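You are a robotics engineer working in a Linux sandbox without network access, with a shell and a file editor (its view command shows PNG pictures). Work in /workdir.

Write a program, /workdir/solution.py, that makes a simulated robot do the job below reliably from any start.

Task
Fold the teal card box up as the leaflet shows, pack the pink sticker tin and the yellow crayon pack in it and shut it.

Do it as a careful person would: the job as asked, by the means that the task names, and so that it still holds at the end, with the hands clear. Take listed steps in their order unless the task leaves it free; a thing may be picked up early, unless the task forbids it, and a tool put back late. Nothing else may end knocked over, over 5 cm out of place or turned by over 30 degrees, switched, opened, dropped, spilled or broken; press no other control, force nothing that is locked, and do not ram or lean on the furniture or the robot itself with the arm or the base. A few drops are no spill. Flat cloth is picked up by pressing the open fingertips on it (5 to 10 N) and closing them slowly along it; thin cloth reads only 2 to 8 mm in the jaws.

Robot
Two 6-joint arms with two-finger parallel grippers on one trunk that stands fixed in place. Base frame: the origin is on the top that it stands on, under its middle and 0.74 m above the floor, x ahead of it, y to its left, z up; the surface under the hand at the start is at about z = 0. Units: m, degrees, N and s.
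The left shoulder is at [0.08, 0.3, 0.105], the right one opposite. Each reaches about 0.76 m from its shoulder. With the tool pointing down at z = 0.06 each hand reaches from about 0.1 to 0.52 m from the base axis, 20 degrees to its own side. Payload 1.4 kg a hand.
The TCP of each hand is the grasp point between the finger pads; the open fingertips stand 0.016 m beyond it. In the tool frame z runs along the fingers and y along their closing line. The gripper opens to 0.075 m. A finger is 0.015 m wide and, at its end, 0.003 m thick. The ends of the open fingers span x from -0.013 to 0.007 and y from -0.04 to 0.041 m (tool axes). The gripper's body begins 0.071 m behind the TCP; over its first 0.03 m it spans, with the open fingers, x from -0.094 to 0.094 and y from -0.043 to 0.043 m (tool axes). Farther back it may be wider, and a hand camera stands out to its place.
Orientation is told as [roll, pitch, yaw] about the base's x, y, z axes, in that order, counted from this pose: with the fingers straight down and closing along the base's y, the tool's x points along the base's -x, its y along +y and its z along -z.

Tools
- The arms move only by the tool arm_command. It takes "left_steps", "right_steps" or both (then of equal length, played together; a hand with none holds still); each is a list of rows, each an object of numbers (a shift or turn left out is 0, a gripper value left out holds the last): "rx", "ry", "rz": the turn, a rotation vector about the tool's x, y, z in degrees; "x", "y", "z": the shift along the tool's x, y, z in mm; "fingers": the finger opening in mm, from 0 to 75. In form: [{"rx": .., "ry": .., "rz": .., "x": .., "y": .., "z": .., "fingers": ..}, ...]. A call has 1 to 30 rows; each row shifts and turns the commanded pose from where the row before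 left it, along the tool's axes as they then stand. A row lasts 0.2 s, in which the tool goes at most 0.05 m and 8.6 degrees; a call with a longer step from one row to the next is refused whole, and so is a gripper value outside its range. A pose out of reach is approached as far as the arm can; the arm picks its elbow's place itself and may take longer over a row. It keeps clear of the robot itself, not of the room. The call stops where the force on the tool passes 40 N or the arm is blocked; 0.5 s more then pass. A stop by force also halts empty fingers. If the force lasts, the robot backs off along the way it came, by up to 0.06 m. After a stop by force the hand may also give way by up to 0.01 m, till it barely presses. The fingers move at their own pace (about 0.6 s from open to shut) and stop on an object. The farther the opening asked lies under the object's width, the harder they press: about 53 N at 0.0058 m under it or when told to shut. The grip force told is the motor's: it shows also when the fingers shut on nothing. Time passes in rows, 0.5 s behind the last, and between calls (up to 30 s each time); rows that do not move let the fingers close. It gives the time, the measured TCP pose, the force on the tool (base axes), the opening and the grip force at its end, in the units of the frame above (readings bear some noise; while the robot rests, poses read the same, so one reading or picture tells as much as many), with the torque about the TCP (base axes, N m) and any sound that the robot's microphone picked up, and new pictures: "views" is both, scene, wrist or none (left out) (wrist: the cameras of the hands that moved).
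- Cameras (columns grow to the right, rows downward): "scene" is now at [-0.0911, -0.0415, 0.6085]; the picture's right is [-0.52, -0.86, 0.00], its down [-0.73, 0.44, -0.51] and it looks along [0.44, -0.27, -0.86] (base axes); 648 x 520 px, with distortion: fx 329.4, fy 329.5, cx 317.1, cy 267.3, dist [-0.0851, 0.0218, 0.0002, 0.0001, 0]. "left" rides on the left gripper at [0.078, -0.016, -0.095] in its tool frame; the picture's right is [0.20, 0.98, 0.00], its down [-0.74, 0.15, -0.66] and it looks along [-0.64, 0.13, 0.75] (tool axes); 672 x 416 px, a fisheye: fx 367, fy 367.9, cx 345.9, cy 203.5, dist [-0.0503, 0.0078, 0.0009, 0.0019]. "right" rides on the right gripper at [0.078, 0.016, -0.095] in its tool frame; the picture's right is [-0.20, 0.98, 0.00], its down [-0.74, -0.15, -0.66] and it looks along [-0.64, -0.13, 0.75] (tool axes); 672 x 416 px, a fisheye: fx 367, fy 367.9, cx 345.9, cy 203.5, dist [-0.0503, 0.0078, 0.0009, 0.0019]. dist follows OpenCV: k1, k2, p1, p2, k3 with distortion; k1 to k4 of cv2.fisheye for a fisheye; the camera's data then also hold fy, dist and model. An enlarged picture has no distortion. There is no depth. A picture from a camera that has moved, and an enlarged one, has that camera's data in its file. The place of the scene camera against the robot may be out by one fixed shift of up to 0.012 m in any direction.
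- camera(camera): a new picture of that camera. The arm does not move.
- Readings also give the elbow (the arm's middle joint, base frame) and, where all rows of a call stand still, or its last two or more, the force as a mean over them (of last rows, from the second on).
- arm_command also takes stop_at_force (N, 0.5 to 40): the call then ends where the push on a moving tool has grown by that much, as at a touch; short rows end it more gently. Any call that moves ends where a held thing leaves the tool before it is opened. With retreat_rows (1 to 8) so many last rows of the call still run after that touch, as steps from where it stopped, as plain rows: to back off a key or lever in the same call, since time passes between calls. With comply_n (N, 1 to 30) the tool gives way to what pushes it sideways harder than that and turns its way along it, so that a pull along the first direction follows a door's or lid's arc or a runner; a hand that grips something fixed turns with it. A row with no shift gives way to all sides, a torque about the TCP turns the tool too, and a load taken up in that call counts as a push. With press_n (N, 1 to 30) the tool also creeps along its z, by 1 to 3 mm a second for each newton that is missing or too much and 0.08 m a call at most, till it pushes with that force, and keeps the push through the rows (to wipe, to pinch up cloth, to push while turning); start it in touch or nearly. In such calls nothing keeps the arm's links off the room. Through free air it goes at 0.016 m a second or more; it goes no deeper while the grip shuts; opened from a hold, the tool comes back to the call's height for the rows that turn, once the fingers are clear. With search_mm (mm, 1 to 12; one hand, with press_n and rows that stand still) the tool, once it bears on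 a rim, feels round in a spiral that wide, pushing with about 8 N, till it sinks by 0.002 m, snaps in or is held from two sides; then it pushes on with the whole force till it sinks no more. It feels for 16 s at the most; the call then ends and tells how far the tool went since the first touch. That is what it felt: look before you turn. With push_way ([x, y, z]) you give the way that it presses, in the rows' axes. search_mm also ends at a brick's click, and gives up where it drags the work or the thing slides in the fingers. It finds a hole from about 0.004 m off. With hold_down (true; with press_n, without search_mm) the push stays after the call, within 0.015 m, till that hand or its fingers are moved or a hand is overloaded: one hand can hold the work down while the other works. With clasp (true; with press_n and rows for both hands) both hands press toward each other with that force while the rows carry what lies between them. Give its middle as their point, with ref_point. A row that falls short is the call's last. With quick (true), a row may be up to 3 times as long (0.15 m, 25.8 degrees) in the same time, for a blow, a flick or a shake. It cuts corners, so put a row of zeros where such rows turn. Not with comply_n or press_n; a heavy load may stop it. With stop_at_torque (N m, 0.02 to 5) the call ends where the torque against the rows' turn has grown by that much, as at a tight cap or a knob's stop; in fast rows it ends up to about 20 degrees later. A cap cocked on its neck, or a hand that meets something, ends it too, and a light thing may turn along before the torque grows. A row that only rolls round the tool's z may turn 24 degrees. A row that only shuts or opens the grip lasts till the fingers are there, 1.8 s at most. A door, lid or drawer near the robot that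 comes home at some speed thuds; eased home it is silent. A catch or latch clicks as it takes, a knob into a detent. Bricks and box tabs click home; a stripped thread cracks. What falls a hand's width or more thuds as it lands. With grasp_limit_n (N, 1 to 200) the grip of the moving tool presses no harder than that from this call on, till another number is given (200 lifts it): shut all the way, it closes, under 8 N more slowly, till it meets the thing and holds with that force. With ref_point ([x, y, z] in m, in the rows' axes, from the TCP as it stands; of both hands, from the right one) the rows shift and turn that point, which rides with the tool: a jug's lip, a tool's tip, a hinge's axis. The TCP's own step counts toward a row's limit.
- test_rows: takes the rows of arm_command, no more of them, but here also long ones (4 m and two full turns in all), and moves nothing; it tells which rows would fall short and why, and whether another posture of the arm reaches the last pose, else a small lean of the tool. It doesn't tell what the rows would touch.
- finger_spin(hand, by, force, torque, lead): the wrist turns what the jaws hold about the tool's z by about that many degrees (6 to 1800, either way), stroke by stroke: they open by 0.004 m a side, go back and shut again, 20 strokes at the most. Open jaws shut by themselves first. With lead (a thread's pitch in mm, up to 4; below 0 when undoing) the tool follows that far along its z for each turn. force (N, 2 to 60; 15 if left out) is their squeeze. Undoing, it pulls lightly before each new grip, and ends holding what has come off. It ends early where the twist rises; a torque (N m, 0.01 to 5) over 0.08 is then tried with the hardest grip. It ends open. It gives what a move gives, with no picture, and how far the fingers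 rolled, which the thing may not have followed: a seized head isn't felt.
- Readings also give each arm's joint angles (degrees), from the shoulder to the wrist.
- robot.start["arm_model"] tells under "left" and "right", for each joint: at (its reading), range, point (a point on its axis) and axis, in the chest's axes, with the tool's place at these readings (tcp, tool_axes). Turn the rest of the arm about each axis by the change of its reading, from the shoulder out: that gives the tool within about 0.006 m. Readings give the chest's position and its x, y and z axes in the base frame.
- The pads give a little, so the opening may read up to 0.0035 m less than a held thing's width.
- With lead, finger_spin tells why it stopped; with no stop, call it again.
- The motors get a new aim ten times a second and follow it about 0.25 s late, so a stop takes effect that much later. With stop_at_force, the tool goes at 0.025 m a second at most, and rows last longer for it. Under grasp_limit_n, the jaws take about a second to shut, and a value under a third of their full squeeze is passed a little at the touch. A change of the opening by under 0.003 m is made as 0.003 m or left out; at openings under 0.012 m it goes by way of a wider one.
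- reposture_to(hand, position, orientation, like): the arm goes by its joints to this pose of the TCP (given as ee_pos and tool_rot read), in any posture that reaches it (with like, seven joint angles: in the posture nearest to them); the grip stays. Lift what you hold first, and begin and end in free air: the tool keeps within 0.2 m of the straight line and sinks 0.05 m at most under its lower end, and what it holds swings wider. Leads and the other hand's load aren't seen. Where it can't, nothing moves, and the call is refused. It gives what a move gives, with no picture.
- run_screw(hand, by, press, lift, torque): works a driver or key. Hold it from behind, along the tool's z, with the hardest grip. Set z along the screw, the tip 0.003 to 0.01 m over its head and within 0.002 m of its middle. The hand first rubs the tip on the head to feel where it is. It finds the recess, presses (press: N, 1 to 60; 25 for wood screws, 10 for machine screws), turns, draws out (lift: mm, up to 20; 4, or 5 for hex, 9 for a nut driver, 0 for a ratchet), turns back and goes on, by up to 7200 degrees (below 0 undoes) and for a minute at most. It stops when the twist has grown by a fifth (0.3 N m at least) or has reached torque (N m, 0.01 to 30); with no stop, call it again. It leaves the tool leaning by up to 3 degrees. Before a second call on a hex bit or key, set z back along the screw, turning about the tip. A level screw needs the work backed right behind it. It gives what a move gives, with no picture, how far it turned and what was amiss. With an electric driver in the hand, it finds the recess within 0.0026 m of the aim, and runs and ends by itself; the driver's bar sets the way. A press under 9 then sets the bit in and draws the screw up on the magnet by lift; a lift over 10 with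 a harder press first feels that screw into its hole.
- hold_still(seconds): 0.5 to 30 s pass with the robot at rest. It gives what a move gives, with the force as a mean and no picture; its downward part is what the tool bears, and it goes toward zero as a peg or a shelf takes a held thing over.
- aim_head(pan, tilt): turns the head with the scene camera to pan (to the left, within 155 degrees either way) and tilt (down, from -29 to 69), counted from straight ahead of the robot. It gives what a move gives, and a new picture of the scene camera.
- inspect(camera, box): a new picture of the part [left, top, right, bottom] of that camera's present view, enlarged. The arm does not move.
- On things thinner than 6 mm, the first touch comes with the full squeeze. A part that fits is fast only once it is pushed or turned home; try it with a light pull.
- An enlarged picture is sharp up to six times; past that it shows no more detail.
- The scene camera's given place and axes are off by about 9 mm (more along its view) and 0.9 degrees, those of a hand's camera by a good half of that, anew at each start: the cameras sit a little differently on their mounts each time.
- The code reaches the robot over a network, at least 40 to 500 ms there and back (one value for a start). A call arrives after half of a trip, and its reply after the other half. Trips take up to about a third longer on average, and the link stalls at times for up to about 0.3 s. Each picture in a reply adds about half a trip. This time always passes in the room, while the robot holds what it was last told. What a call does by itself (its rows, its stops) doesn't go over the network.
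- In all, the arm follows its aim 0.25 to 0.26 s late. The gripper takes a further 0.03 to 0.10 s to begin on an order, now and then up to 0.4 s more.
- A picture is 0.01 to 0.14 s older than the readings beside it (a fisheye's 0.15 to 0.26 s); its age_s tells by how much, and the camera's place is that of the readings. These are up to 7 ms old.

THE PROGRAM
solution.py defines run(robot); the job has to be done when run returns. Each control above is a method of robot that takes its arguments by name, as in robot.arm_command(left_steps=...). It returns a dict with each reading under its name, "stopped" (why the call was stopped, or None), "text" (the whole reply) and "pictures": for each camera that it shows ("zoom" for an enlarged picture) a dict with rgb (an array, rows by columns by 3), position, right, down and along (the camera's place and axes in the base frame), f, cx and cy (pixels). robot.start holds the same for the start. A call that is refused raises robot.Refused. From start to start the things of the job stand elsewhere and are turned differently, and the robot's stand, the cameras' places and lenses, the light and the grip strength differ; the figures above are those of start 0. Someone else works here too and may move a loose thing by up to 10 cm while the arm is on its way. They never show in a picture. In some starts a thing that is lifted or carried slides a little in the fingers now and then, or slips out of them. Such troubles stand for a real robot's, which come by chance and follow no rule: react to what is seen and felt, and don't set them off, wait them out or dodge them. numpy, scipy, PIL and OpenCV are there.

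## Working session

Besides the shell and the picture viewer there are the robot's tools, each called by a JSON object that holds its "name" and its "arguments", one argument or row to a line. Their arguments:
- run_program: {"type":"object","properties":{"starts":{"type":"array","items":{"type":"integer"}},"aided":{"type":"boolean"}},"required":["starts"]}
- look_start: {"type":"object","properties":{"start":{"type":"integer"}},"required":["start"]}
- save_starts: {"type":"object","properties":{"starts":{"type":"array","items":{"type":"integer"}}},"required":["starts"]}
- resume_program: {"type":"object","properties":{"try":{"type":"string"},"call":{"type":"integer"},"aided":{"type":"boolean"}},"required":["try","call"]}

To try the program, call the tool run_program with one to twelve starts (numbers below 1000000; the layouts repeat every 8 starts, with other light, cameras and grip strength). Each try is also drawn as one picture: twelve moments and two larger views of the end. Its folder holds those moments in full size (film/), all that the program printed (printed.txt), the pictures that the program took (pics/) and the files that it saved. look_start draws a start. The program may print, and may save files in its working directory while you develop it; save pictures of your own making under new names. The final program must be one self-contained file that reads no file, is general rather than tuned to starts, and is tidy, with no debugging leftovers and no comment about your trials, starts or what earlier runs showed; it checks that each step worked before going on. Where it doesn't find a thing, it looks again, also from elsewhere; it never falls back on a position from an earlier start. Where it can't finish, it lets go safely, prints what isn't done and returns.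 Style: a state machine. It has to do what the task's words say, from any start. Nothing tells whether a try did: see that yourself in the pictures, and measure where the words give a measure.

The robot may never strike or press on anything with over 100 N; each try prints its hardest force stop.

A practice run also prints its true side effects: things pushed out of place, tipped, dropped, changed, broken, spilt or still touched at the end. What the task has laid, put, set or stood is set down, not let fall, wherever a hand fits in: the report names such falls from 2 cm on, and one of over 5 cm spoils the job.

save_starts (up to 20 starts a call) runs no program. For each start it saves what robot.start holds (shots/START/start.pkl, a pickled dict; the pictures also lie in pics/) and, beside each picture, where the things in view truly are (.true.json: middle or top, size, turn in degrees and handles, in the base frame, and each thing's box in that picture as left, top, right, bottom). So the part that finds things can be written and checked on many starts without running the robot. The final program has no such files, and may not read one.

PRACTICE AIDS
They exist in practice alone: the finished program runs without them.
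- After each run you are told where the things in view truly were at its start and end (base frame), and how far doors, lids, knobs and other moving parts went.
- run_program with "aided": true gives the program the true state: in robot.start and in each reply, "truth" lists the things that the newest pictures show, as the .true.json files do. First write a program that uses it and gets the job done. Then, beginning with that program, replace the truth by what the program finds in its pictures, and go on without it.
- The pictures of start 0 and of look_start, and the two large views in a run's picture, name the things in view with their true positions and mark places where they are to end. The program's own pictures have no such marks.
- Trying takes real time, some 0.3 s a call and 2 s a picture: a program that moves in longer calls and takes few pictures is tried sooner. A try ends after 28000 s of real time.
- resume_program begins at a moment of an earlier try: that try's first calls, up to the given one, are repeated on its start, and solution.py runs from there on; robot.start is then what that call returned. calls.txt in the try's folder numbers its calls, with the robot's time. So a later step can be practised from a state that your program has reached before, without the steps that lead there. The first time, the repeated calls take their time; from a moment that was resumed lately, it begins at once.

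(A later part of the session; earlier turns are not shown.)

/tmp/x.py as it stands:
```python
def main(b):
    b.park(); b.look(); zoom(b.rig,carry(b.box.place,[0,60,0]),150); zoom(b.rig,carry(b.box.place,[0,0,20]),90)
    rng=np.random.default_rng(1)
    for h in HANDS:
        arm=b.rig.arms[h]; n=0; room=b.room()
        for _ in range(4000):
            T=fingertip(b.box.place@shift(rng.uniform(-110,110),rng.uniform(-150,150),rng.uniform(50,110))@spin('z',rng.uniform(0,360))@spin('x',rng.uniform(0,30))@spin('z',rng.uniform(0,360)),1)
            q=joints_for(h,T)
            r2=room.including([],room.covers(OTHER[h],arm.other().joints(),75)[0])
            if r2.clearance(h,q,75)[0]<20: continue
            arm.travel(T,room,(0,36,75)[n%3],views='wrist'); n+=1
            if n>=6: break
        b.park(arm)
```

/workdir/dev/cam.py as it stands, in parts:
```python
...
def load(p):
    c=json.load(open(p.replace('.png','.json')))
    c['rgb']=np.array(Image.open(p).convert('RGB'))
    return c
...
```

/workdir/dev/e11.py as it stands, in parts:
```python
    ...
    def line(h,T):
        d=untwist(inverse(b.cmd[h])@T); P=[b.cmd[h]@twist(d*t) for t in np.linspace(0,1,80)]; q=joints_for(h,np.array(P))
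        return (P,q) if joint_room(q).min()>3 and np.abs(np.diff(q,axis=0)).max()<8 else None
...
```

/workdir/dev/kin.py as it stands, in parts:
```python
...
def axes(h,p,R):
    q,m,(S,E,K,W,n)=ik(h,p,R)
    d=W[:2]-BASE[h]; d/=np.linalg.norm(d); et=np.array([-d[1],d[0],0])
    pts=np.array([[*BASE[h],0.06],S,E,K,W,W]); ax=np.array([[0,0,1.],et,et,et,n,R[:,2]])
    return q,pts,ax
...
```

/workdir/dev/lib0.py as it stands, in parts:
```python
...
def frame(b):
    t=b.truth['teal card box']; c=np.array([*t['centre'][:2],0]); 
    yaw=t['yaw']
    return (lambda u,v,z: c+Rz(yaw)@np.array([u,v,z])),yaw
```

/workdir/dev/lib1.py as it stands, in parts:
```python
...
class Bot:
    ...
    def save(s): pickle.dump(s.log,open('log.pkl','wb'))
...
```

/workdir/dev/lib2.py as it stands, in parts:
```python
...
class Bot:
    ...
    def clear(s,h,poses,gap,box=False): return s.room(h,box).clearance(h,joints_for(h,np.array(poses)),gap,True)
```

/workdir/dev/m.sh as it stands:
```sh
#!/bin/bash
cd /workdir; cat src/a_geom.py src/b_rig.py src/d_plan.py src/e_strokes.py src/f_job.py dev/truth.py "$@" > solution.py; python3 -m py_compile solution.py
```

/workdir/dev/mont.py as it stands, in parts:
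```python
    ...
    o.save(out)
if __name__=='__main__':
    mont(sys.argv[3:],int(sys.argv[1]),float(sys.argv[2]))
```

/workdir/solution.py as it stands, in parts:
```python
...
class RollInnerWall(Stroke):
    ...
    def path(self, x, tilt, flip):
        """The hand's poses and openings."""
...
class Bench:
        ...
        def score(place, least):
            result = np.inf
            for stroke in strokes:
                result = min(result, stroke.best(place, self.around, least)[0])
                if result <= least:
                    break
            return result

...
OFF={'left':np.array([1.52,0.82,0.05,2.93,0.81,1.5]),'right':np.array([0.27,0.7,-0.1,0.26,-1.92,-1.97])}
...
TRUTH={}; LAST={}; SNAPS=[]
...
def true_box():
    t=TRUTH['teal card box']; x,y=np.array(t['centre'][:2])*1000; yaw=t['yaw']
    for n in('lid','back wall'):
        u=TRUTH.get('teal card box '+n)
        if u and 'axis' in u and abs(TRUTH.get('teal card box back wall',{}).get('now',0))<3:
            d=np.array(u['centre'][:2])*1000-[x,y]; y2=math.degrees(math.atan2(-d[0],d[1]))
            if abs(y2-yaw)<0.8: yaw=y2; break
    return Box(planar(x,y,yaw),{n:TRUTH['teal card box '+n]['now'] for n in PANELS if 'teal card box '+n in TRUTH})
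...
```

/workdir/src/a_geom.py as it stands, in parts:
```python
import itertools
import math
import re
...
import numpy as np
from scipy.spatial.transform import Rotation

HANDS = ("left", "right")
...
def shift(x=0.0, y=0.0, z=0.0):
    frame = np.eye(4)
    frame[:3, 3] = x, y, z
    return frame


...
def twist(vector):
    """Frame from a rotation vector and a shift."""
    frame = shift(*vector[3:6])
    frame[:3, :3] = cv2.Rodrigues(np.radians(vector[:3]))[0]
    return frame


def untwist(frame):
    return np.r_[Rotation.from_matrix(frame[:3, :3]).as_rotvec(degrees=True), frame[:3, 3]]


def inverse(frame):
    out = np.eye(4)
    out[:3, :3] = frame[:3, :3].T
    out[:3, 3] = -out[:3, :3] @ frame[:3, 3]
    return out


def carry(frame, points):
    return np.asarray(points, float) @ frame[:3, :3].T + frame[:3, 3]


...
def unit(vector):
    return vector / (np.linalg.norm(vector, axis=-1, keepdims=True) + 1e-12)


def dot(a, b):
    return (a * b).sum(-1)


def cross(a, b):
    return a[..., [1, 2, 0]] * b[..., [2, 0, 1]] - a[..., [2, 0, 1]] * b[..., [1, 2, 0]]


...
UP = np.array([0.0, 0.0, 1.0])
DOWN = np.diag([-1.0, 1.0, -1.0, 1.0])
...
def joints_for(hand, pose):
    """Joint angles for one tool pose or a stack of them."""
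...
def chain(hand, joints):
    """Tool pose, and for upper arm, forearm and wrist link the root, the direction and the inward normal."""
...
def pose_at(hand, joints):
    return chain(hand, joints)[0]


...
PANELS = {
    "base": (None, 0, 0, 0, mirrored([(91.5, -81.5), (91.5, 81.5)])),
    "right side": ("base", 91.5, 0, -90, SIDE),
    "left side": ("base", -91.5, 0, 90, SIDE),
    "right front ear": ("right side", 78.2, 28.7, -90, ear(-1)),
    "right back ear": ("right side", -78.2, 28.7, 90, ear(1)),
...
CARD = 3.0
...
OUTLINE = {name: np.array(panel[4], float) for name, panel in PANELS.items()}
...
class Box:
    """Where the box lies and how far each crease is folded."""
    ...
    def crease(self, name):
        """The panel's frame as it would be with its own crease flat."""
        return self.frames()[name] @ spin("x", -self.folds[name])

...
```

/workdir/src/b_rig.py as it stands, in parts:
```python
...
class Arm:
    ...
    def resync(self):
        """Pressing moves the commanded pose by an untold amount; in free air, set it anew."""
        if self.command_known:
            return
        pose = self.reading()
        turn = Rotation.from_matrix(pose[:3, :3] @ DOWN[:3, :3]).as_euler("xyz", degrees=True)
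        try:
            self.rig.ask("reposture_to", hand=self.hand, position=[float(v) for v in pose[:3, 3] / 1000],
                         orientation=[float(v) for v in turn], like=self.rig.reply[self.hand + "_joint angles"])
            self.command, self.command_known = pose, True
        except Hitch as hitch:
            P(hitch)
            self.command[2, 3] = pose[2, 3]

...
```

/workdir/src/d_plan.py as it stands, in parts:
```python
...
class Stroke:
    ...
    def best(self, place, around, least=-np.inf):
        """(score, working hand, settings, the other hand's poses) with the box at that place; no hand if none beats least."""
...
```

View /tmp/m0.png

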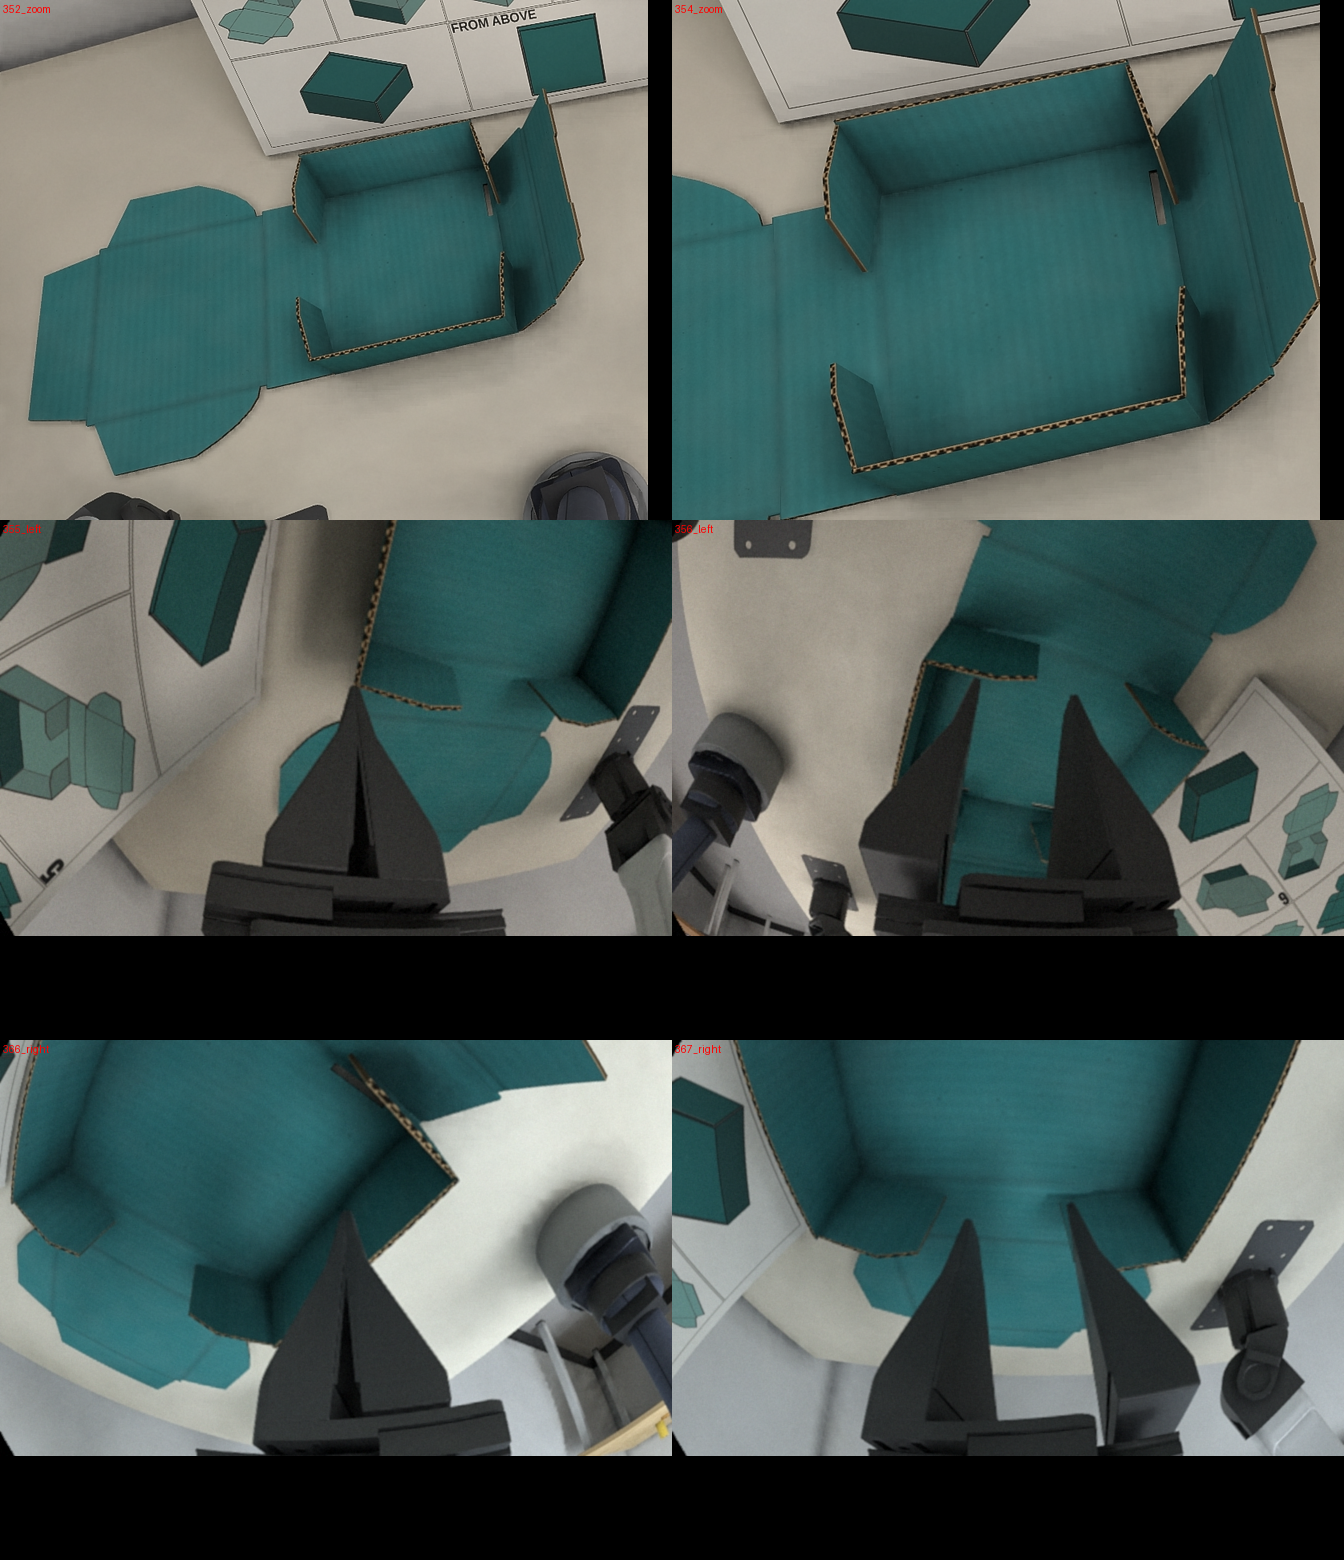

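```bash
cd /workdir && cat > src/c_sight.py <<'E'


# ---------------------------------------------------------------- pictures

TEAL_LEVEL, FACING = 0.15, 9.0


def disc(size):
    return cv2.getStructuringElement(cv2.MORPH_ELLIPSE, (size, size))


class View:
    """A picture and its camera, whose pose has the picture's right, its down and the line of sight as axes."""

    def __init__(self, picture):
        self.pose = shift(*np.array(picture["position"]) * 1000)
        self.pose[:3, :3] = Rotation.from_matrix(np.c_[picture["right"], picture["down"], picture["along"]]).as_matrix()
        self.focal = np.array([picture["f"], picture.get("fy", picture["f"])])
        self.centre = np.array([picture["cx"], picture["cy"]])
        self.lens, self.fisheye = picture.get("dist", np.zeros(5)), picture.get("model") == "fisheye"
        self.colours = cv2.GaussianBlur(picture["rgb"].astype(np.float32), (0, 0), 0.8)
        self.size = np.array(self.colours.shape[1::-1])
        red, cool = self.colours[..., 0], self.colours[..., 1:].min(-1)
        self.teal = (cool - red) / (cool + red + 12)
        self.light = self.colours.mean(-1)
        bright = np.percentile(self.light, 85)
        dark = (self.light < 0.42 * bright) & (self.teal < TEAL_LEVEL)
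        self.dark = cv2.morphologyEx(dark.astype(np.uint8), cv2.MORPH_OPEN, disc(7)) > 0

    def pixels(self, points, pose=None):
        x, y, z = np.moveaxis(carry(inverse(self.pose if pose is None else pose), points), -1, 0)
        radius, k = np.hypot(x, y) + 1e-9, self.lens
        angle = np.minimum(np.arctan2(radius, z), 1.4 if self.fisheye else 1.15)
        r = angle if self.fisheye else np.tan(angle)
        r = r * np.polyval([k[3], k[2], k[1], k[0], 1] if self.fisheye else [k[4], k[1], k[0], 1], r * r)
        return np.stack([x, y], -1) * (r / radius)[..., None] * self.focal + self.centre

    def rays(self, pixels):
        """Directions in the base frame."""
        flat = (np.asarray(pixels, float) - self.centre) / self.focal
        angles = np.linspace(0, 1.4 if self.fisheye else 1.15, 500)
        table = self.pixels(np.c_[np.sin(angles), 0 * angles, np.cos(angles)], np.eye(4))[:, 0]
        angle = np.interp(np.linalg.norm(flat, axis=-1), (table - self.centre[0]) / self.focal[0], angles)[..., None]
        return np.concatenate([unit(flat) * np.sin(angle), np.cos(angle)], -1) @ self.pose[:3, :3].T

    def on_level(self, pixels, height=0.0):
        rays = self.rays(pixels)
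        return self.pose[:3, 3] + rays * ((height - self.pose[2, 3]) / np.minimum(rays[..., 2:], -1e-3))

    def shows(self, pixels, margin=2):
        return ((pixels >= margin) & (pixels <= self.size - 1 - margin)).all(-1)

    def sample(self, layer, pixels, outside=0):
        column, row = np.moveaxis(np.clip(np.rint(pixels), 0, self.size - 1).astype(int), -1, 0)
        return np.where(self.shows(pixels), layer[row, column], outside)

    def border(self, score, level):
        """Points where the score falls through the level, and the directions in which it does; none beside the robot."""
        slope = np.stack([cv2.Sobel(cv2.GaussianBlur(score, (0, 0), 1.0), cv2.CV_32F, *order) for order in ((1, 0), (0, 1))], -1)
        points = []
        for step in (1, 0), (0, 1):
            here, there = score[:-1, :-1] - level, score[step[1]:, step[0]:][:self.size[1] - 1, :self.size[0] - 1] - level
            row, column = np.nonzero((here * there < 0) & (np.abs(slope[:-1, :-1, step[1]]) >= np.abs(slope[:-1, :-1, step[0]])))
            points.append(np.c_[column, row] + np.outer(here[row, column] / (here - there)[row, column], step))
        points = np.vstack(points)
        column, row = np.rint(points).astype(int).T
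        outward = -unit(slope[row, column])
        kept = ~self.sample(self.dark, points + 3 * outward, True) | ~self.sample(self.dark, points + 12 * outward, True)
        return points[kept], outward[kept]

    @functools.cached_property
    def card_border(self):
        points, outward = self.border(self.teal, TEAL_LEVEL)
        return points, cKDTree(np.c_[points, FACING * outward])

    def nearest(self, pixels, outward):
        """For each point of a foreseen rim, the nearest point of the card's border that faces the same way, and how far off."""
        points, tree = self.card_border
        if not len(points):
            return pixels, np.full(len(pixels), 99.0)
        found = points[tree.query(np.c_[pixels, FACING * outward])[1]]
        distance = np.linalg.norm(found - pixels, axis=-1)
        return found, distance


# ---------------------------------------------------------------- the box in a picture

def along_outline(outline, spacing):
    """Points along an outline and the outward normals there."""
    points, normals = [], []
    for a, b in zip(outline, np.roll(outline, -1, 0)):
        count, normal = int(np.linalg.norm(b - a) / spacing), unit(np.array([b[1] - a[1], a[0] - b[0]]))
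        points += [a + (b - a) * (i + 0.5) / count for i in range(count)]
        normals += [normal * np.sign(cv2.contourArea(outline.astype(np.float32), True))] * count
    return np.array(points), np.array(normals)


def half_planes(outline):
    hull = ConvexHull(outline).equations
    return np.vstack([hull, np.tile(hull[0], (8 - len(hull), 1))])


NAMES = list(PANELS)
RIMS = [along_outline(OUTLINE[name], 4.5) for name in NAMES]
RIM_PANEL = np.repeat(np.arange(len(NAMES)), [len(points) for points, _ in RIMS])
RIM_POINT, RIM_NORMAL = (np.vstack(part) for part in zip(*RIMS))
HALF_PLANES = np.array([half_planes(OUTLINE[name]) for name in NAMES])


def panel_frames(box):
    return np.array(list(box.frames().values()))


def on_panels(frames, panels, local):
    return np.einsum("nij,nj->ni", frames[panels, :3, :3], local) + frames[panels, :3, 3]


def first_hit(frames, eye, points, own):
    """How far behind each point its line of sight first meets a panel other than its own."""
    local_eye = np.einsum("pji,pj->pi", frames[:, :3, :3], eye - frames[:, :3, 3])
    way = (points - eye) @ frames[:, :3, :3]
    part = (np.sign(local_eye[:, 2:]) * CARD / 2 - local_eye[:, 2:]) / (way[..., 2] + 1e-9)
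    met = local_eye[:, None, :2] + part[..., None] * way[..., :2]
    inside = ((met @ HALF_PLANES[..., :2].swapaxes(1, 2) + HALF_PLANES[:, None, :, 2]).max(-1) < 0) & (part > 0)
    inside[own, np.arange(len(points))] = False
    return (np.where(inside, part, np.inf).min(0) - 1) * np.linalg.norm(points - eye, axis=-1)


def is_cut():
    """Which rim points lie on a cut edge, not on a crease."""
    frames = panel_frames(Box(np.eye(4)))
    beyond = on_panels(frames, RIM_PANEL, np.c_[RIM_POINT + 1.6 * RIM_NORMAL, np.zeros(len(RIM_POINT))])
    return np.isinf(first_hit(frames, 1e5 * UP, beyond, RIM_PANEL))


RIM_IS_CUT = is_cut()


class Rim:
    """The points of the box's rim at which this view should pass from teal to something else."""

    def __init__(self, view, box, pose=None, among=NAMES):
        pose = view.pose if pose is None else pose
        frames, eye = panel_frames(box), pose[:3, 3]
        chosen = np.isin(RIM_PANEL, [NAMES.index(name) for name in among])
        panels, normals = RIM_PANEL[chosen], RIM_NORMAL[chosen]
        face = np.sign(dot(eye - frames[:, :3, 3], frames[:, :3, 2]))[panels]
        local = np.c_[RIM_POINT[chosen], face * CARD / 2]
        points = on_panels(frames, panels, local)
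        out = on_panels(frames, panels, local + np.c_[normals, 0 * face]) - points
        sight, grain = unit(eye - points), np.linalg.norm(eye - points, axis=-1) / view.focal[0]
        along = cross(out, frames[panels, :3, 2])
        across = unit(cross(sight, along))
        across *= np.sign(dot(across, out))[:, None]
        cut_width = -CARD * face * dot(across, frames[panels, :3, 2])
        behind = first_hit(frames, eye, points + across * (np.maximum(cut_width, 0) + 2.5 * grain)[:, None], panels)
        stands_out = np.isinf(behind) | (RIM_IS_CUT[chosen] & (cut_width > 1.6 * grain) & (behind > 2.5))
        pixels = view.pixels(points, pose)
        tangent = view.pixels(points + along, pose) - pixels
        outward = unit(tangent[:, ::-1] * [1, -1])
        outward *= np.sign(dot(outward, view.pixels(points + across, pose) - pixels))[:, None]
        kept = (stands_out & (first_hit(frames, eye, points - across * 2 * grain[:, None], panels) > -1.5) & view.shows(pixels, 5)
                & (dot(across, out) > 0.07) & (np.linalg.norm(tangent, axis=-1) * grain > 0.25)
                & ~view.sample(view.dark, pixels - 4 * outward))
        self.panels, self.local, self.pixels, self.outward = panels[kept], local[kept], pixels[kept], outward[kept]
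        self.found, self.distance = view.nearest(self.pixels, self.outward)

    def share(self, names=NAMES, within=2.5):
        """How many of these panels' points are in view, and which share of them is borne out."""
        mine = np.isin(self.panels, [NAMES.index(name) for name in names])
        return mine.sum(), (self.distance[mine] < within).sum() / max(mine.sum(), 1)


def least_squares(errors, values, spreads, rounds=3):
    """Values that make errors(values) small, with the given spreads about zero; and their covariance."""
    prior = np.diag(1 / np.asarray(spreads, float) ** 2)
    for _ in range(rounds):
        now = errors(values)
        slopes = np.stack([errors(values + 0.01 * step) - now for step in np.eye(len(values))], 1) / 0.01
        weighted = slopes.T / (1 + (now / 1.5) ** 2)
        covariance = np.linalg.inv(weighted @ slopes + prior)
        values = values - covariance @ (weighted @ now + prior @ values)
    return values, covariance


def align(view, model, spreads, reaches, among=NAMES):
    """Fit the values of model(values) -> (box, camera pose) to the picture, looking ever less far for each rim point."""
    values = np.zeros(len(spreads))
    for reach in reaches:
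        rim = Rim(view, *model(values), among)
        near = rim.distance < reach

        def errors(trial):
            box, pose = model(trial)
            pixels = view.pixels(on_panels(panel_frames(box), rim.panels[near], rim.local[near]), pose)
            return dot(pixels - rim.found[near], rim.outward[near]) / max(0.25 * reach, 1.0)

        values, covariance = least_squares(errors, values, spreads, 2)
    return values, covariance, Rim(view, *model(values))
E
python3 - <<'E'
s=open('/workdir/src/a_geom.py').read()
s=s.replace("import itertools\n","import functools\nimport itertools\n").replace("from scipy.spatial.transform","from scipy.spatial import ConvexHull, cKDTree\nfrom scipy.spatial.transform")
open('/workdir/src/a_geom.py','w').write(s)
s=open('/workdir/dev/m.sh').read().replace('src/b_rig.py','src/b_rig.py src/c_sight.py')
open('/workdir/dev/m.sh','w').write(s)
E
cat > dev/v.py <<'E'
import sys,os,pickle,time; sys.path.insert(0,'/workdir'); os.chdir('/tmp')
from solution import *
import solution
from PIL import Image
def snaps(run):
    out=[]
    for pics,r,T in pickle.load(open('/workdir/runs/%s/snaps.pkl'%run,'rb')):
        for c,p in pics.items(): out.append((c,p,r,T))
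    return out
def tbox(T):
    TRUTH.clear(); TRUTH.update(T); return true_box()
class FakeRig: pass
def reading(r,h):
    pose=shift(*np.array(r[h+'_ee_pos'])*1000); pose[:3,:3]=Rotation.from_euler('xyz',r[h+'_tool_rot'],degrees=True).as_matrix()@DOWN[:3,:3]; return pose
def draw(view,rim,name=None):
    im=view.colours.clip(0,255).astype(np.uint8).copy()
    for p in view.card_border[0]: im[int(round(p[1])),int(round(p[0]))]=(255,255,0)
    for p,d in zip(rim.pixels,rim.distance): cv2.circle(im,tuple(int(round(v)) for v in p),1,(0,255,0) if d<2.5 else (255,0,0),-1)
    if name: Image.fromarray(im).save(name)
    return im
def sheet(ims,cols,name='/tmp/m0.png',scale=1):
    h=max(i.shape[0] for i in ims); w=max(i.shape[1] for i in ims); S=np.zeros((h*((len(ims)+cols-1)//cols),w*cols,3),np.uint8)
    for k,i in enumerate(ims): S[k//cols*h:k//cols*h+i.shape[0],k%cols*w:k%cols*w+i.shape[1]]=i
    Image.fromarray(cv2.resize(S,None,fx=scale,fy=scale,interpolation=cv2.INTER_AREA)).save(name)
E
dev/m.sh /tmp/x.py; cat > /tmp/t.py <<'E'
from v import *
ims=[]
for c,p,r,T in snaps('049_start6'):
    if c=='scene': continue
    v=View(p); box=tbox(T); pose=v.pose
    if c in HANDS:
        R=reading(r,c); pose=pose_at(c,joints_for(c,R)+OFF[c])@inverse(R)@pose
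    t=time.time()
    x,C,rim=align(v,lambda x:(box,pose@twist(x)),[2,2,2,10,10,10],(40,30,20,14,10,7,5,4,3))
    print(c,x,np.sqrt(np.diag(C)),rim.share(),round(time.time()-t,2)); ims.append(draw(v,rim))
sheet([ims[i] for i in(0,1,2,3,8,9)],2)
E
cd /workdir/dev && cp /tmp/t.py t.py && python3 t.py
```

```text
zoom [-0.   0.  -0.   0.   0.1  0. ] [ 0.9  2.   2.  10.   9.4 10. ] (np.int64(1279), np.float64(0.6770914777169664)) 0.12
zoom [0. 0. 0. 0. 0. 0.] [ 2.  2.  2. 10. 10. 10.] (np.int64(1279), np.float64(0.0)) 0.11
left [0. 0. 0. 0. 0. 0.] [ 2.  2.  2. 10. 10. 10.] (np.int64(1279), np.float64(0.0)) 0.08
left [0. 0. 0. 0. 0. 0.] [ 2.  2.  2. 10. 10. 10.] (np.int64(1279), np.float64(0.0)) 0.1
left [-1.5 -1.6 -0.9 -8.6  1.9 10.7] [1.7 1.  1.8 8.9 9.9 8.2] (np.int64(1279), np.float64(1.0)) 0.11
left [0. 0. 0. 0. 0. 0.] [ 2.  2.  2. 10. 10. 10.] (np.int64(1279), np.float64(0.0)) 0.1
left [-0.3 -0.1  0.1 -0.3  1.5  0.2] [ 1.4  2.   2.   9.9  7.6 10. ] (np.int64(1279), np.float64(0.8334636434714621)) 0.1
left [ 1.4 -2.   1.1 -3.4 -1.7  1.1] [1.8 1.4 1.6 7.4 9.4 9.8] (np.int64(1279), np.float64(1.0)) 0.11
left [-0.2 -0.5 -0.5 -4.7  1.8 -0.2] [ 1.9  1.4  1.3  6.8  9.6 10. ] (np.int64(1279), np.float64(1.0)) 0.11
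left [-0.   0.2 -0.3 -0.6  0.3  0.3] [1.9 1.3 1.4 7.  9.4 9.4] (np.int64(1279), np.float64(1.0)) 0.1
right [0. 0. 0. 0. 0. 0.] [ 2.  2.  2. 10. 10. 10.] (np.int64(1279), np.float64(0.0)) 0.08
right [0. 0. 0. 0. 0. 0.] [ 2.  2.  2. 10. 10. 10.] (np.int64(1279), np.float64(0.0)) 0.08
right [0. 0. 0. 0. 0. 0.] [ 2.  2.  2. 10. 10. 10.] (np.int64(1279), np.float64(0.0)) 0.09
right [-1.6  0.3 -1.   1.3  8.7  0.4] [ 1.6  2.   1.9 10.   7.4 10. ] (np.int64(1279), np.float64(0.21579358874120408)) 0.11
right [0. 0. 0. 0. 0. 0.] [ 2.  2.  2. 10. 10. 10.] (np.int64(1279), np.float64(0.0)) 0.09
right [-1.2 -0.4 -1.1 -1.7  8.  -1.4] [1.7 2.  1.8 9.9 7.4 9.9] (np.int64(1279), np.float64(0.0)) 0.1
```

View /tmp/m0.png

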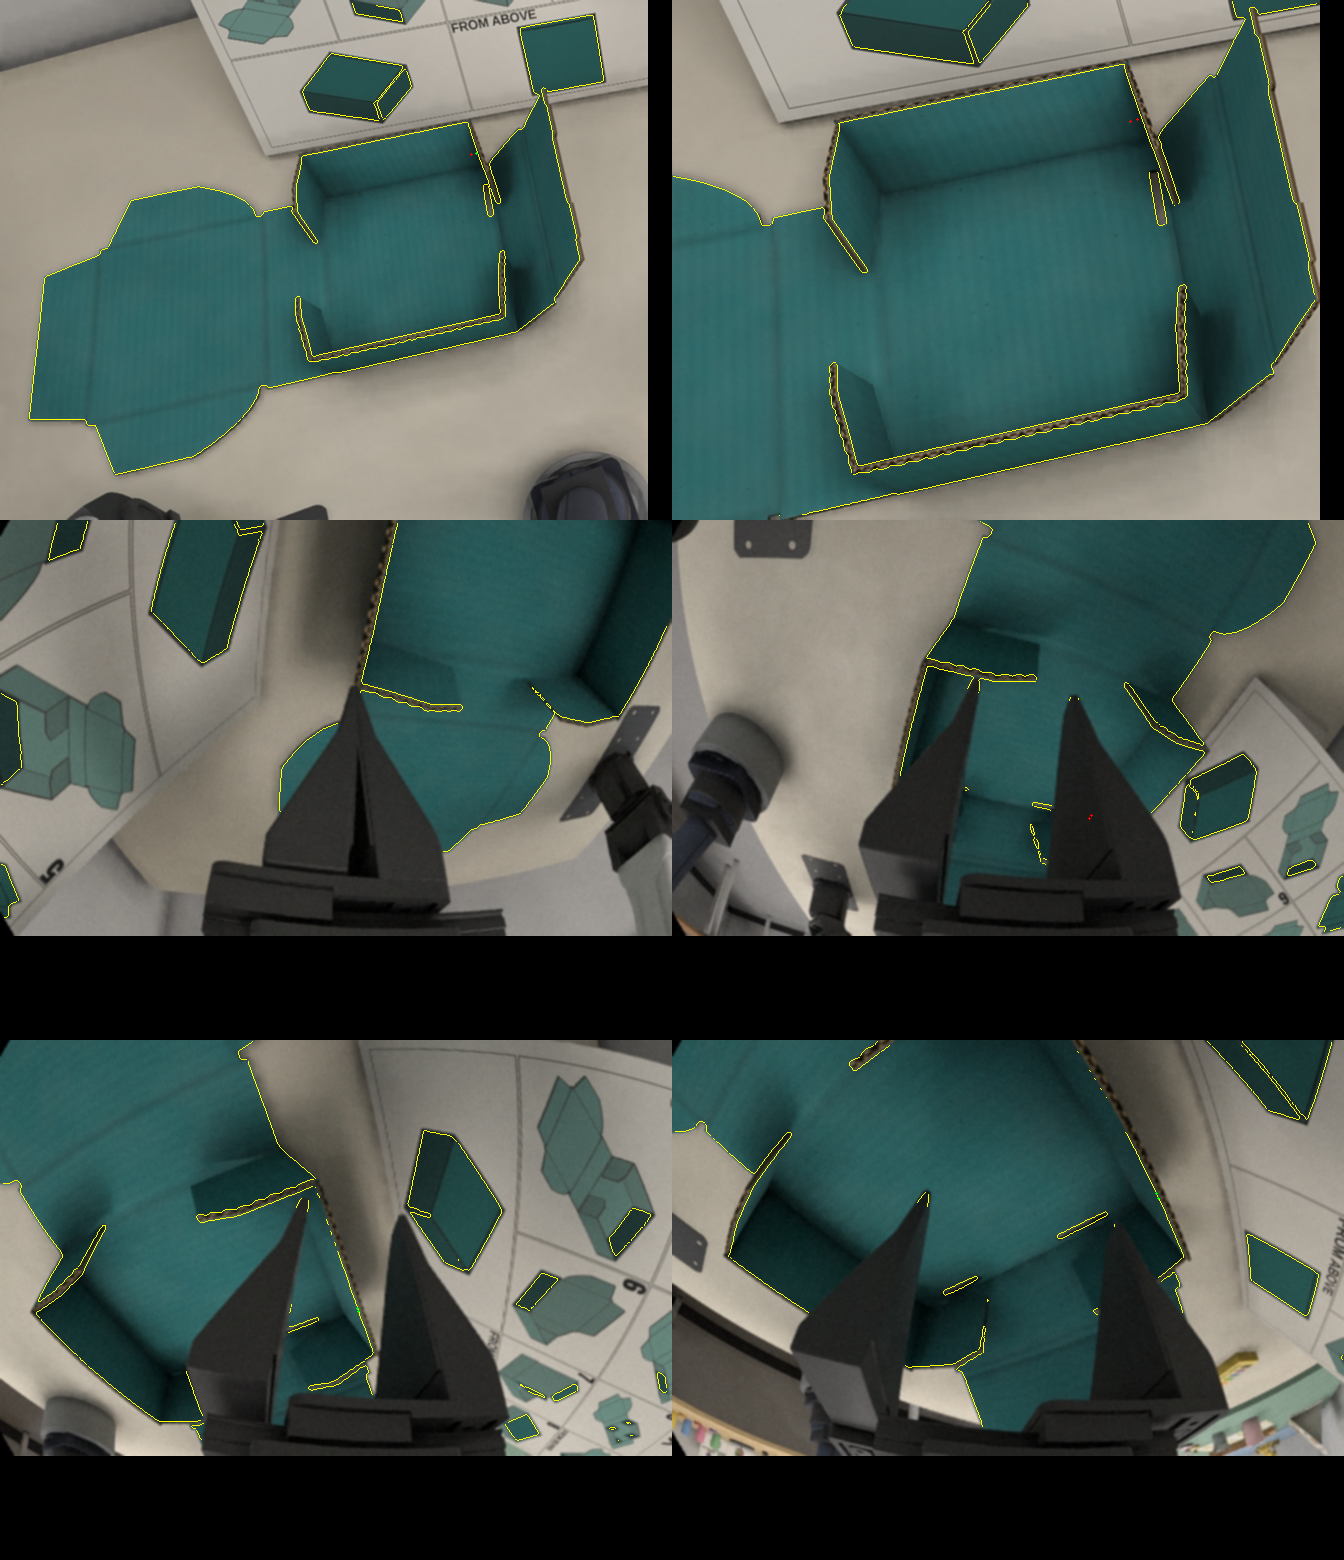

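```bash
cd /workdir && sed -i 's/def sample(self, layer, pixels, outside=0)/def sample(self, layer, pixels, outside=False)/' src/c_sight.py && dev/m.sh /tmp/x.py && cd dev && sed -i 's/rim.share(),/"%d %.2f"%rim.share(),/; s/(0,1,2,3,8,9)\],2)/(0,1,2,3,8,9)],2,scale=0.8)/' t.py && python3 t.py
```

```text
zoom [ -0.9  -1.2   1.    2.3 -18.5   8.7] [0.1 0.1 0.  0.6 0.7 0.7] 412 0.86 0.1
zoom [ -1.   -1.1   0.7   2.1 -20.4   7.3] [0.1 0.1 0.  0.8 0.7 0.7] 281 0.75 0.09
left [  0.3   0.4   0.3 -15.1  -0.6 -18.7] [0.1 0.1 0.1 0.6 0.5 0.7] 183 0.85 0.08
left [ 0.3  0.8  0.1  1.3  2.  -6.3] [0.1 0.3 0.1 1.1 0.6 0.6] 166 0.92 0.08
left [ -0.7   0.3  -0.8   3.1 -10.9 -14.8] [0.1 0.1 0.  0.4 0.4 0.3] 184 0.97 0.08
left [ 1.   0.1  1.3 -1.1  1.8 -5.5] [0.1 0.1 0.1 0.5 0.3 0.4] 207 0.85 0.08
left [ 1.1  0.7  1.3 -5.6  6.1 -8.5] [0.1 0.1 0.1 0.3 0.3 0.3] 252 0.77 0.08
left [ 0.6  1.2 -0.7  3.   9.  -8.1] [0.1 0.1 0.1 0.6 0.4 0.2] 191 0.90 0.08
left [-0.5 -0.3 -1.3  5.4 -3.  -7.1] [0.1 0.1 0.1 0.4 0.5 0.4] 195 0.89 0.08
left [ -0.   -0.3  -0.3   6.8  -0.9 -14.8] [0.1 0.1 0.1 0.5 0.5 0.2] 135 0.84 0.08
right [ 0.1 -0.9  0.4 -1.  -5.3 -6.8] [0.1 0.1 0.  0.3 0.2 0.2] 243 0.91 0.08
right [ 0.7  0.9 -1.2  0.2 -4.3 -6.8] [0.  0.1 0.1 0.4 0.2 0.2] 166 0.93 0.08
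right [ 0.   0.6 -1.  -0.4 -5.5 -4.8] [0.1 0.1 0.  0.3 0.2 0.2] 211 0.91 0.08
right [-0.2  0.5 -1.2 -3.2 -5.2 -2.8] [0.  0.  0.  0.2 0.2 0.1] 366 0.84 0.09
right [-0.6 -0.1 -1.   2.7 -5.6 -7.7] [0.2 0.1 0.1 0.6 0.5 0.2] 147 0.88 0.08
right [-0.2 -1.3  0.3 -2.1 -3.1 -4. ] [0.1 0.  0.  0.1 0.5 0.2] 192 0.89 0.08
```

View /tmp/m0.png

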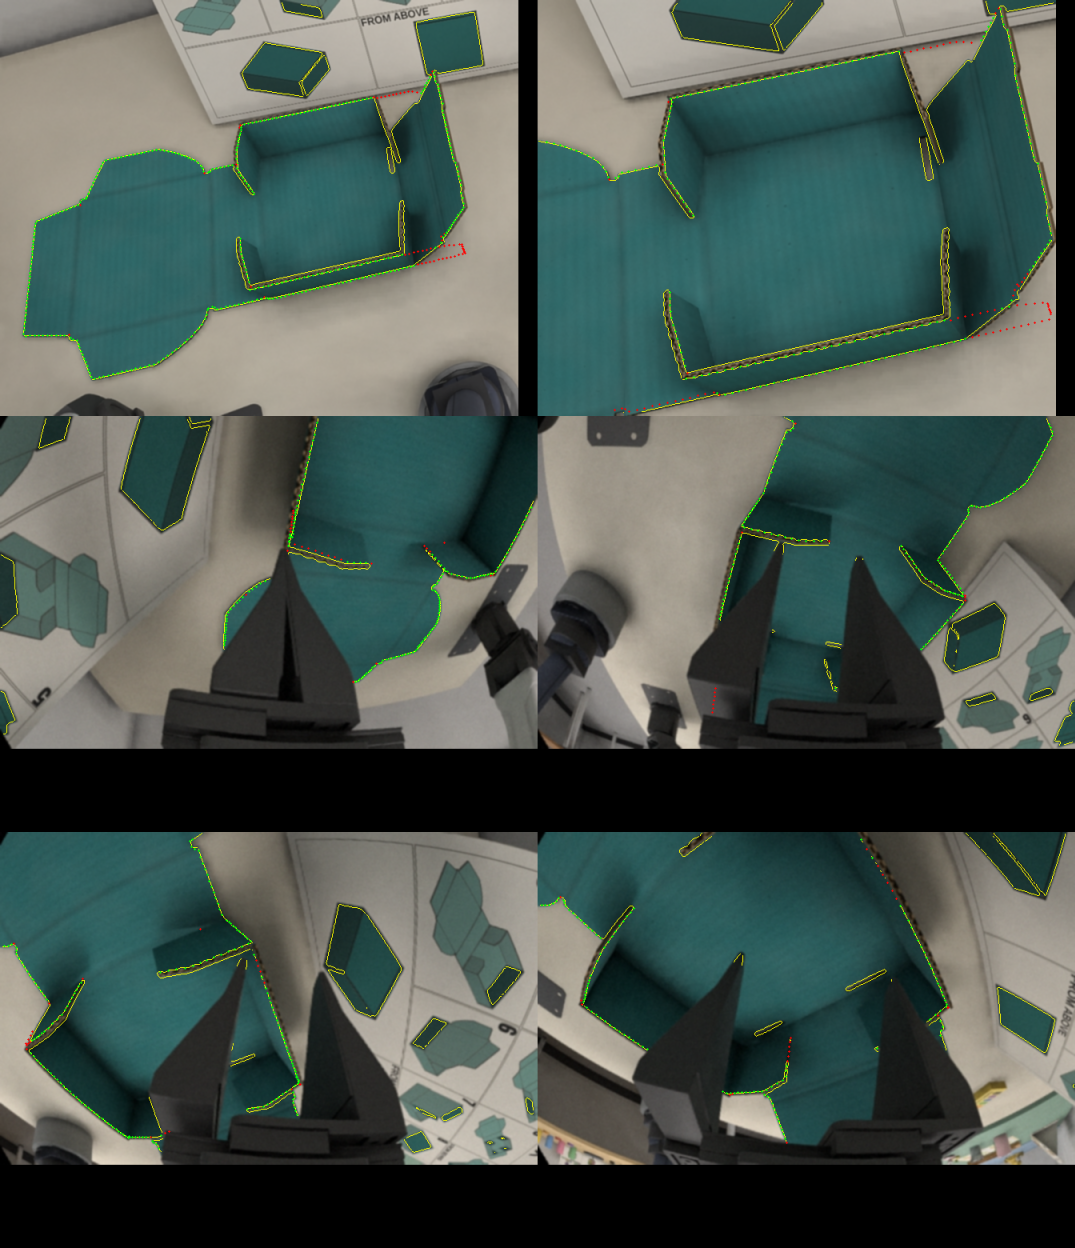

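```bash
cd /workdir/dev && cat > t.py <<'E'
from v import *
out={}
for run in '048_start6','048_start2','048_start3':
  S=snaps(run); box=tbox(S[0][3])
  for c,p,r,T in S:
    if c not in HANDS: continue
    v=View(p); R=reading(r,c); best=None
    for q4 in(0,3,-3):
        pose=pose_at(c,joints_for(c,R)+[0,.7,0,q4,0,0])@inverse(R)@v.pose
        x,C,rim=align(v,lambda x:(box,pose@twist(x)),[3,3,3,15,15,15],(60,45,30,20,14,10,7,5,4,3))
        n,s=rim.share()
        if best is None or n*s>best[0]*best[1]: best=(n,s,pose@twist(x),C)
        if s>.9: break
    out.setdefault((run,c),[]).append((R,inverse(R)@v.pose,*best,r[c+'_finger_gap']))
for k,L in out.items(): print(k,' '.join('%d/%.0f'%(l[2],l[3]*100) for l in L))
pickle.dump(out,open('/tmp/fits.pkl','wb'))
E
python3 t.py
```

```text
('048_start6', 'left') 257/95 211/91 217/95 213/93 208/92 208/91 181/87 193/85 286/95 160/99 153/98 151/97 164/78 157/99 187/96 234/91 229/90 228/91 199/99 189/98 280/97 153/95 153/95 146/96 241/88 242/96 282/87 275/96 279/95 278/95 290/93 149/90 261/92 164/98 236/97 239/97 239/98
('048_start6', 'right') 273/91 228/85 257/95 236/96 234/94 232/95 234/94 171/90 112/89 112/96 201/96 201/97 203/97 148/93 138/88 196/91 178/92 203/95 202/95 201/96 221/96 154/84 167/91 177/96 176/95 173/95 194/81 82/99 181/92 207/94 206/94 206/96 273/91 244/92 252/95 305/87 88/90 85/89 84/87
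('048_start2', 'left') 135/87 107/79 185/91 121/94 119/97 123/93 94/93 175/89 189/93 166/92 166/91 167/93 190/89 184/92 266/89 117/89 105/90 109/92 105/90 118/95 108/89 67/96 138/93 125/86 124/87 124/85 154/87 160/90 173/82 166/90 228/86 231/87 231/87 157/97 237/87 98/93 107/83 140/87 140/88 140/86
('048_start2', 'right') 143/95 270/94 210/48 221/98 221/98 220/97 221/86 72/94 177/83 151/93 150/93 148/93 197/71 95/89 80/95 165/75 239/93 239/92 239/93 268/94 163/91 232/88 126/94 133/98 137/98 132/98 165/81 215/84 252/88 207/99 129/95 128/94 129/95 153/73 85/89 187/90 149/97 95/68 161/94 160/93 158/93
('048_start3', 'left') 115/73 180/79 140/98 116/80 101/92 101/93 100/91 144/82 196/79 194/93 188/84 234/87 235/88 235/87 158/87 161/98 228/94 239/85 239/84 239/84 211/82 251/92 161/95 149/91 235/90 237/90 234/89 222/83 128/98 301/79 133/95 190/82 182/78 185/79 143/97 151/85 190/99 221/91 123/89 278/74 281/74 278/74
('048_start3', 'right') 291/89 163/99 261/86 240/94 233/95 233/94 247/91 237/86 259/91 163/98 253/93 254/93 255/93 152/91 219/90 258/95 180/94 260/90 261/89 260/90 236/76 83/99 208/75 165/96 163/98 166/96 174/94 103/87 286/87 179/91 175/89 171/90 186/95 246/97 153/92 151/92 224/90 228/89 224/90
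```

```bash
cd /workdir/dev && cat > t5.py <<'E'
from v import *
from scipy.optimize import least_squares as LS
np.set_printoptions(precision=2,suppress=True,linewidth=170)
out=pickle.load(open('/tmp/fits.pkl','rb'))
def torques(h,q):
    def U(q):
        T,L=chain(h,q)
        return 1.0*(L[0][...,0,2]+130*L[0][...,1,2])+1.0*(L[1][...,0,2]+120*L[1][...,1,2]-35*L[1][...,2,2])+0.45*(L[2][...,0,2]+50*L[2][...,1,2]-25*L[2][...,2,2])+0.35*(T[...,:3,3]+T[...,:3,:3]@[-44,0,-135])[...,2]+0.6*(T[...,:3,3]+T[...,:3,:3]@[-30,0,-80])[...,2]
    return -np.stack([(U(q+np.eye(6)[i]*.01)-U(q))/np.radians(.01) for i in range(6)],-1)*9.81e-3
if __name__=='__main__':
 ims=[]
 import matplotlib; matplotlib.use('Agg'); import matplotlib.pyplot as plt
 fig,ax=plt.subplots(6,6,figsize=(18,13))
 for j,((run,h),L) in enumerate(out.items()):
    L=[l for l in L if l[3]>.72]
    q=joints_for(h,np.array([l[0] for l in L])); M=L[0][1]; cam=np.array([l[4] for l in L]); tq=torques(h,q)
    for mode in 0,1,2:
        def res(x):
            T=pose_at(h,q+x[:6]+(mode>0)*x[12:18]*tq+(mode>1)*x[18:24]*np.tanh(tq/.05)); true=cam@inverse(M@twist(x[6:12]))
            e=np.array([untwist(inverse(a)@b) for a,b in zip(T,true)])
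            return np.r_[(e*[3,3,3,1,1,1]).ravel(),x[6:9]*3,x[9:12]/3,x[:6]/3,x[12:]/3]
        s=LS(res,np.zeros(24),loss='soft_l1'); e=s.fun[:-24].reshape(-1,6)/[3,3,3,1,1,1]; x=s.x
        print(run,h,mode,'rms',np.sqrt((e**2).mean(0)),'max %.1f'%np.linalg.norm(e[:,3:],axis=1).max())
    print('   off',x[:6],'mount',x[6:12],'\n   k',x[12:18],'b',x[18:])
    d=joints_for(h,cam@inverse(M@twist(x[6:12])))-q
    for i in range(6): ax[j,i].plot(tq[:,i] if i else q[:,0],d[:,i],'.')
 plt.tight_layout(); plt.savefig('/tmp/m0.png',dpi=70)
E
python3 t5.py
```

```text
Traceback (most recent call last):
  File "/workdir/dev/t5.py", line 12, in <module>
    import matplotlib; matplotlib.use('Agg'); import matplotlib.pyplot as plt
    ^^^^^^^^^^^^^^^^^
ModuleNotFoundError: No module named 'matplotlib'
```

```bash
cd /workdir/dev && python3 - <<'E'
s=open('t5.py').read()
s=s.replace(" import matplotlib; matplotlib.use('Agg'); import matplotlib.pyplot as plt\n fig,ax=plt.subplots(6,6,figsize=(18,13))\n","")
s=s.replace("ax[j,i].plot(tq[:,i] if i else q[:,0],d[:,i],'.')","ims.append(plot(tq[:,i] if i else q[:,0],d[:,i]))").replace(" plt.tight_layout(); plt.savefig('/tmp/m0.png',dpi=70)"," sheet(ims,6)")
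open('t5.py','w').write(s)
open('v.py','a').write('''def plot(x,y,w=200,h=150):
    im=np.full((h,w,3),255,np.uint8); cv2.rectangle(im,(0,0),(w-1,h-1),(0,0,0)); x0,x1=min(x),max(x); m=np.median(y); y0,y1=m-2.5,m+2.5
    X=lambda a:int(10+(a-x0)/(x1-x0+1e-9)*(w-20)); Y=lambda b:int(h-10-(b-y0)/(y1-y0)*(h-20))
    cv2.line(im,(X(0),0),(X(0),h),(200,200,200))
    for a,b in zip(x,y): cv2.circle(im,(X(a),Y(b)),2,(200,0,0),-1)
    cv2.putText(im,'x %.1f..%.1f y %.1f+-2.5'%(x0,x1,m),(3,12),0,.38,(0,0,200)); return im
''')
E
python3 t5.py
```

```text
048_start6 left 0 rms [0.78 0.55 0.77 3.54 3.14 2.52] max 9.4
048_start6 left 1 rms [0.61 0.58 0.75 3.21 3.4  1.93] max 8.3
048_start6 left 2 rms [0.62 0.56 0.75 3.29 3.29 1.87] max 8.8
   off [ 2.37  1.35 -2.42  3.64  0.87  2.42] mount [ 0.04  0.    0.12 -3.44 -1.37 -9.77] 
   k [-0.   -0.1   0.66  0.34  1.69  0.28] b [-0.    1.35 -2.42  0.26 -0.37  0.34]
048_start6 right 0 rms [0.41 0.44 0.5  2.03 2.21 1.87] max 6.0
048_start6 right 1 rms [0.31 0.38 0.49 1.9  2.24 1.55] max 6.5
048_start6 right 2 rms [0.32 0.34 0.49 1.85 2.24 1.53] max 6.3
   off [ 0.46  0.37 -2.68  1.47 -2.02 -1.76] mount [-0.38 -0.18 -0.21  0.41 -6.68 -1.48] 
   k [ 0.    0.01  0.85 -0.24  2.79  0.25] b [-0.    0.37 -2.68  0.25 -0.3  -0.26]
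048_start2 left 0 rms [0.67 0.41 0.79 3.93 3.16 3.65] max 15.3
048_start2 left 1 rms [0.57 0.45 0.79 3.89 3.21 2.77] max 15.9
048_start2 left 2 rms [0.57 0.44 0.79 3.85 3.22 2.76] max 15.9
   off [-1.9  -1.86  0.51 -2.57  0.61 -2.09] mount [-0.26  0.27  0.28 -1.89  1.49  0.84] 
   k [-0.    0.26  0.09  1.01  0.88  0.4 ] b [ 0.   -1.86  0.51 -0.15  0.13  0.2 ]
048_start2 right 0 rms [0.44 0.43 0.61 2.19 2.4  2.2 ] max 6.3
048_start2 right 1 rms [0.49 0.41 0.52 2.11 2.24 2.19] max 5.9
048_start2 right 2 rms [0.49 0.4  0.5  1.99 2.27 2.2 ] max 6.1
   off [-1.44  0.5   1.31  1.16 -0.13 -1.55] mount [ 0.39 -0.15 -0.1  -1.7   3.95 -3.12] 
   k [-0.    0.   -0.42  0.9  -0.93  0.07] b [-0.    0.5   1.31  0.29  0.    1.24]
048_start3 left 0 rms [0.58 0.61 0.86 3.34 2.54 2.2 ] max 10.8
048_start3 left 1 rms [0.54 0.58 0.87 3.28 2.52 1.94] max 10.7
048_start3 left 2 rms [0.54 0.59 0.86 3.24 2.54 1.94] max 10.3
   off [ 0.89  0.25 -3.11  1.88 -0.43  2.96] mount [-0.06  0.09 -0.    4.63 -3.53 -8.2 ] 
   k [-0.    0.02  1.11 -0.98  1.72  0.29] b [-0.    0.25 -3.11  0.23 -0.05  0.08]
048_start3 right 0 rms [0.49 0.54 0.74 2.13 2.14 2.59] max 7.4
048_start3 right 1 rms [0.45 0.64 0.7  2.03 1.91 2.25] max 6.6
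048_start3 right 2 rms [0.5  0.59 0.68 1.75 1.84 2.2 ] max 6.4
   off [ 1.59 -0.39 -0.64 -2.58 -1.34 -2.26] mount [ 0.06 -0.13 -0.05 -3.71  0.56 -2.2 ] 
   k [-0.    0.08  0.46 -1.38  4.11 -0.03] b [-0.   -0.39 -0.64  0.53 -0.52  0.8 ]
```

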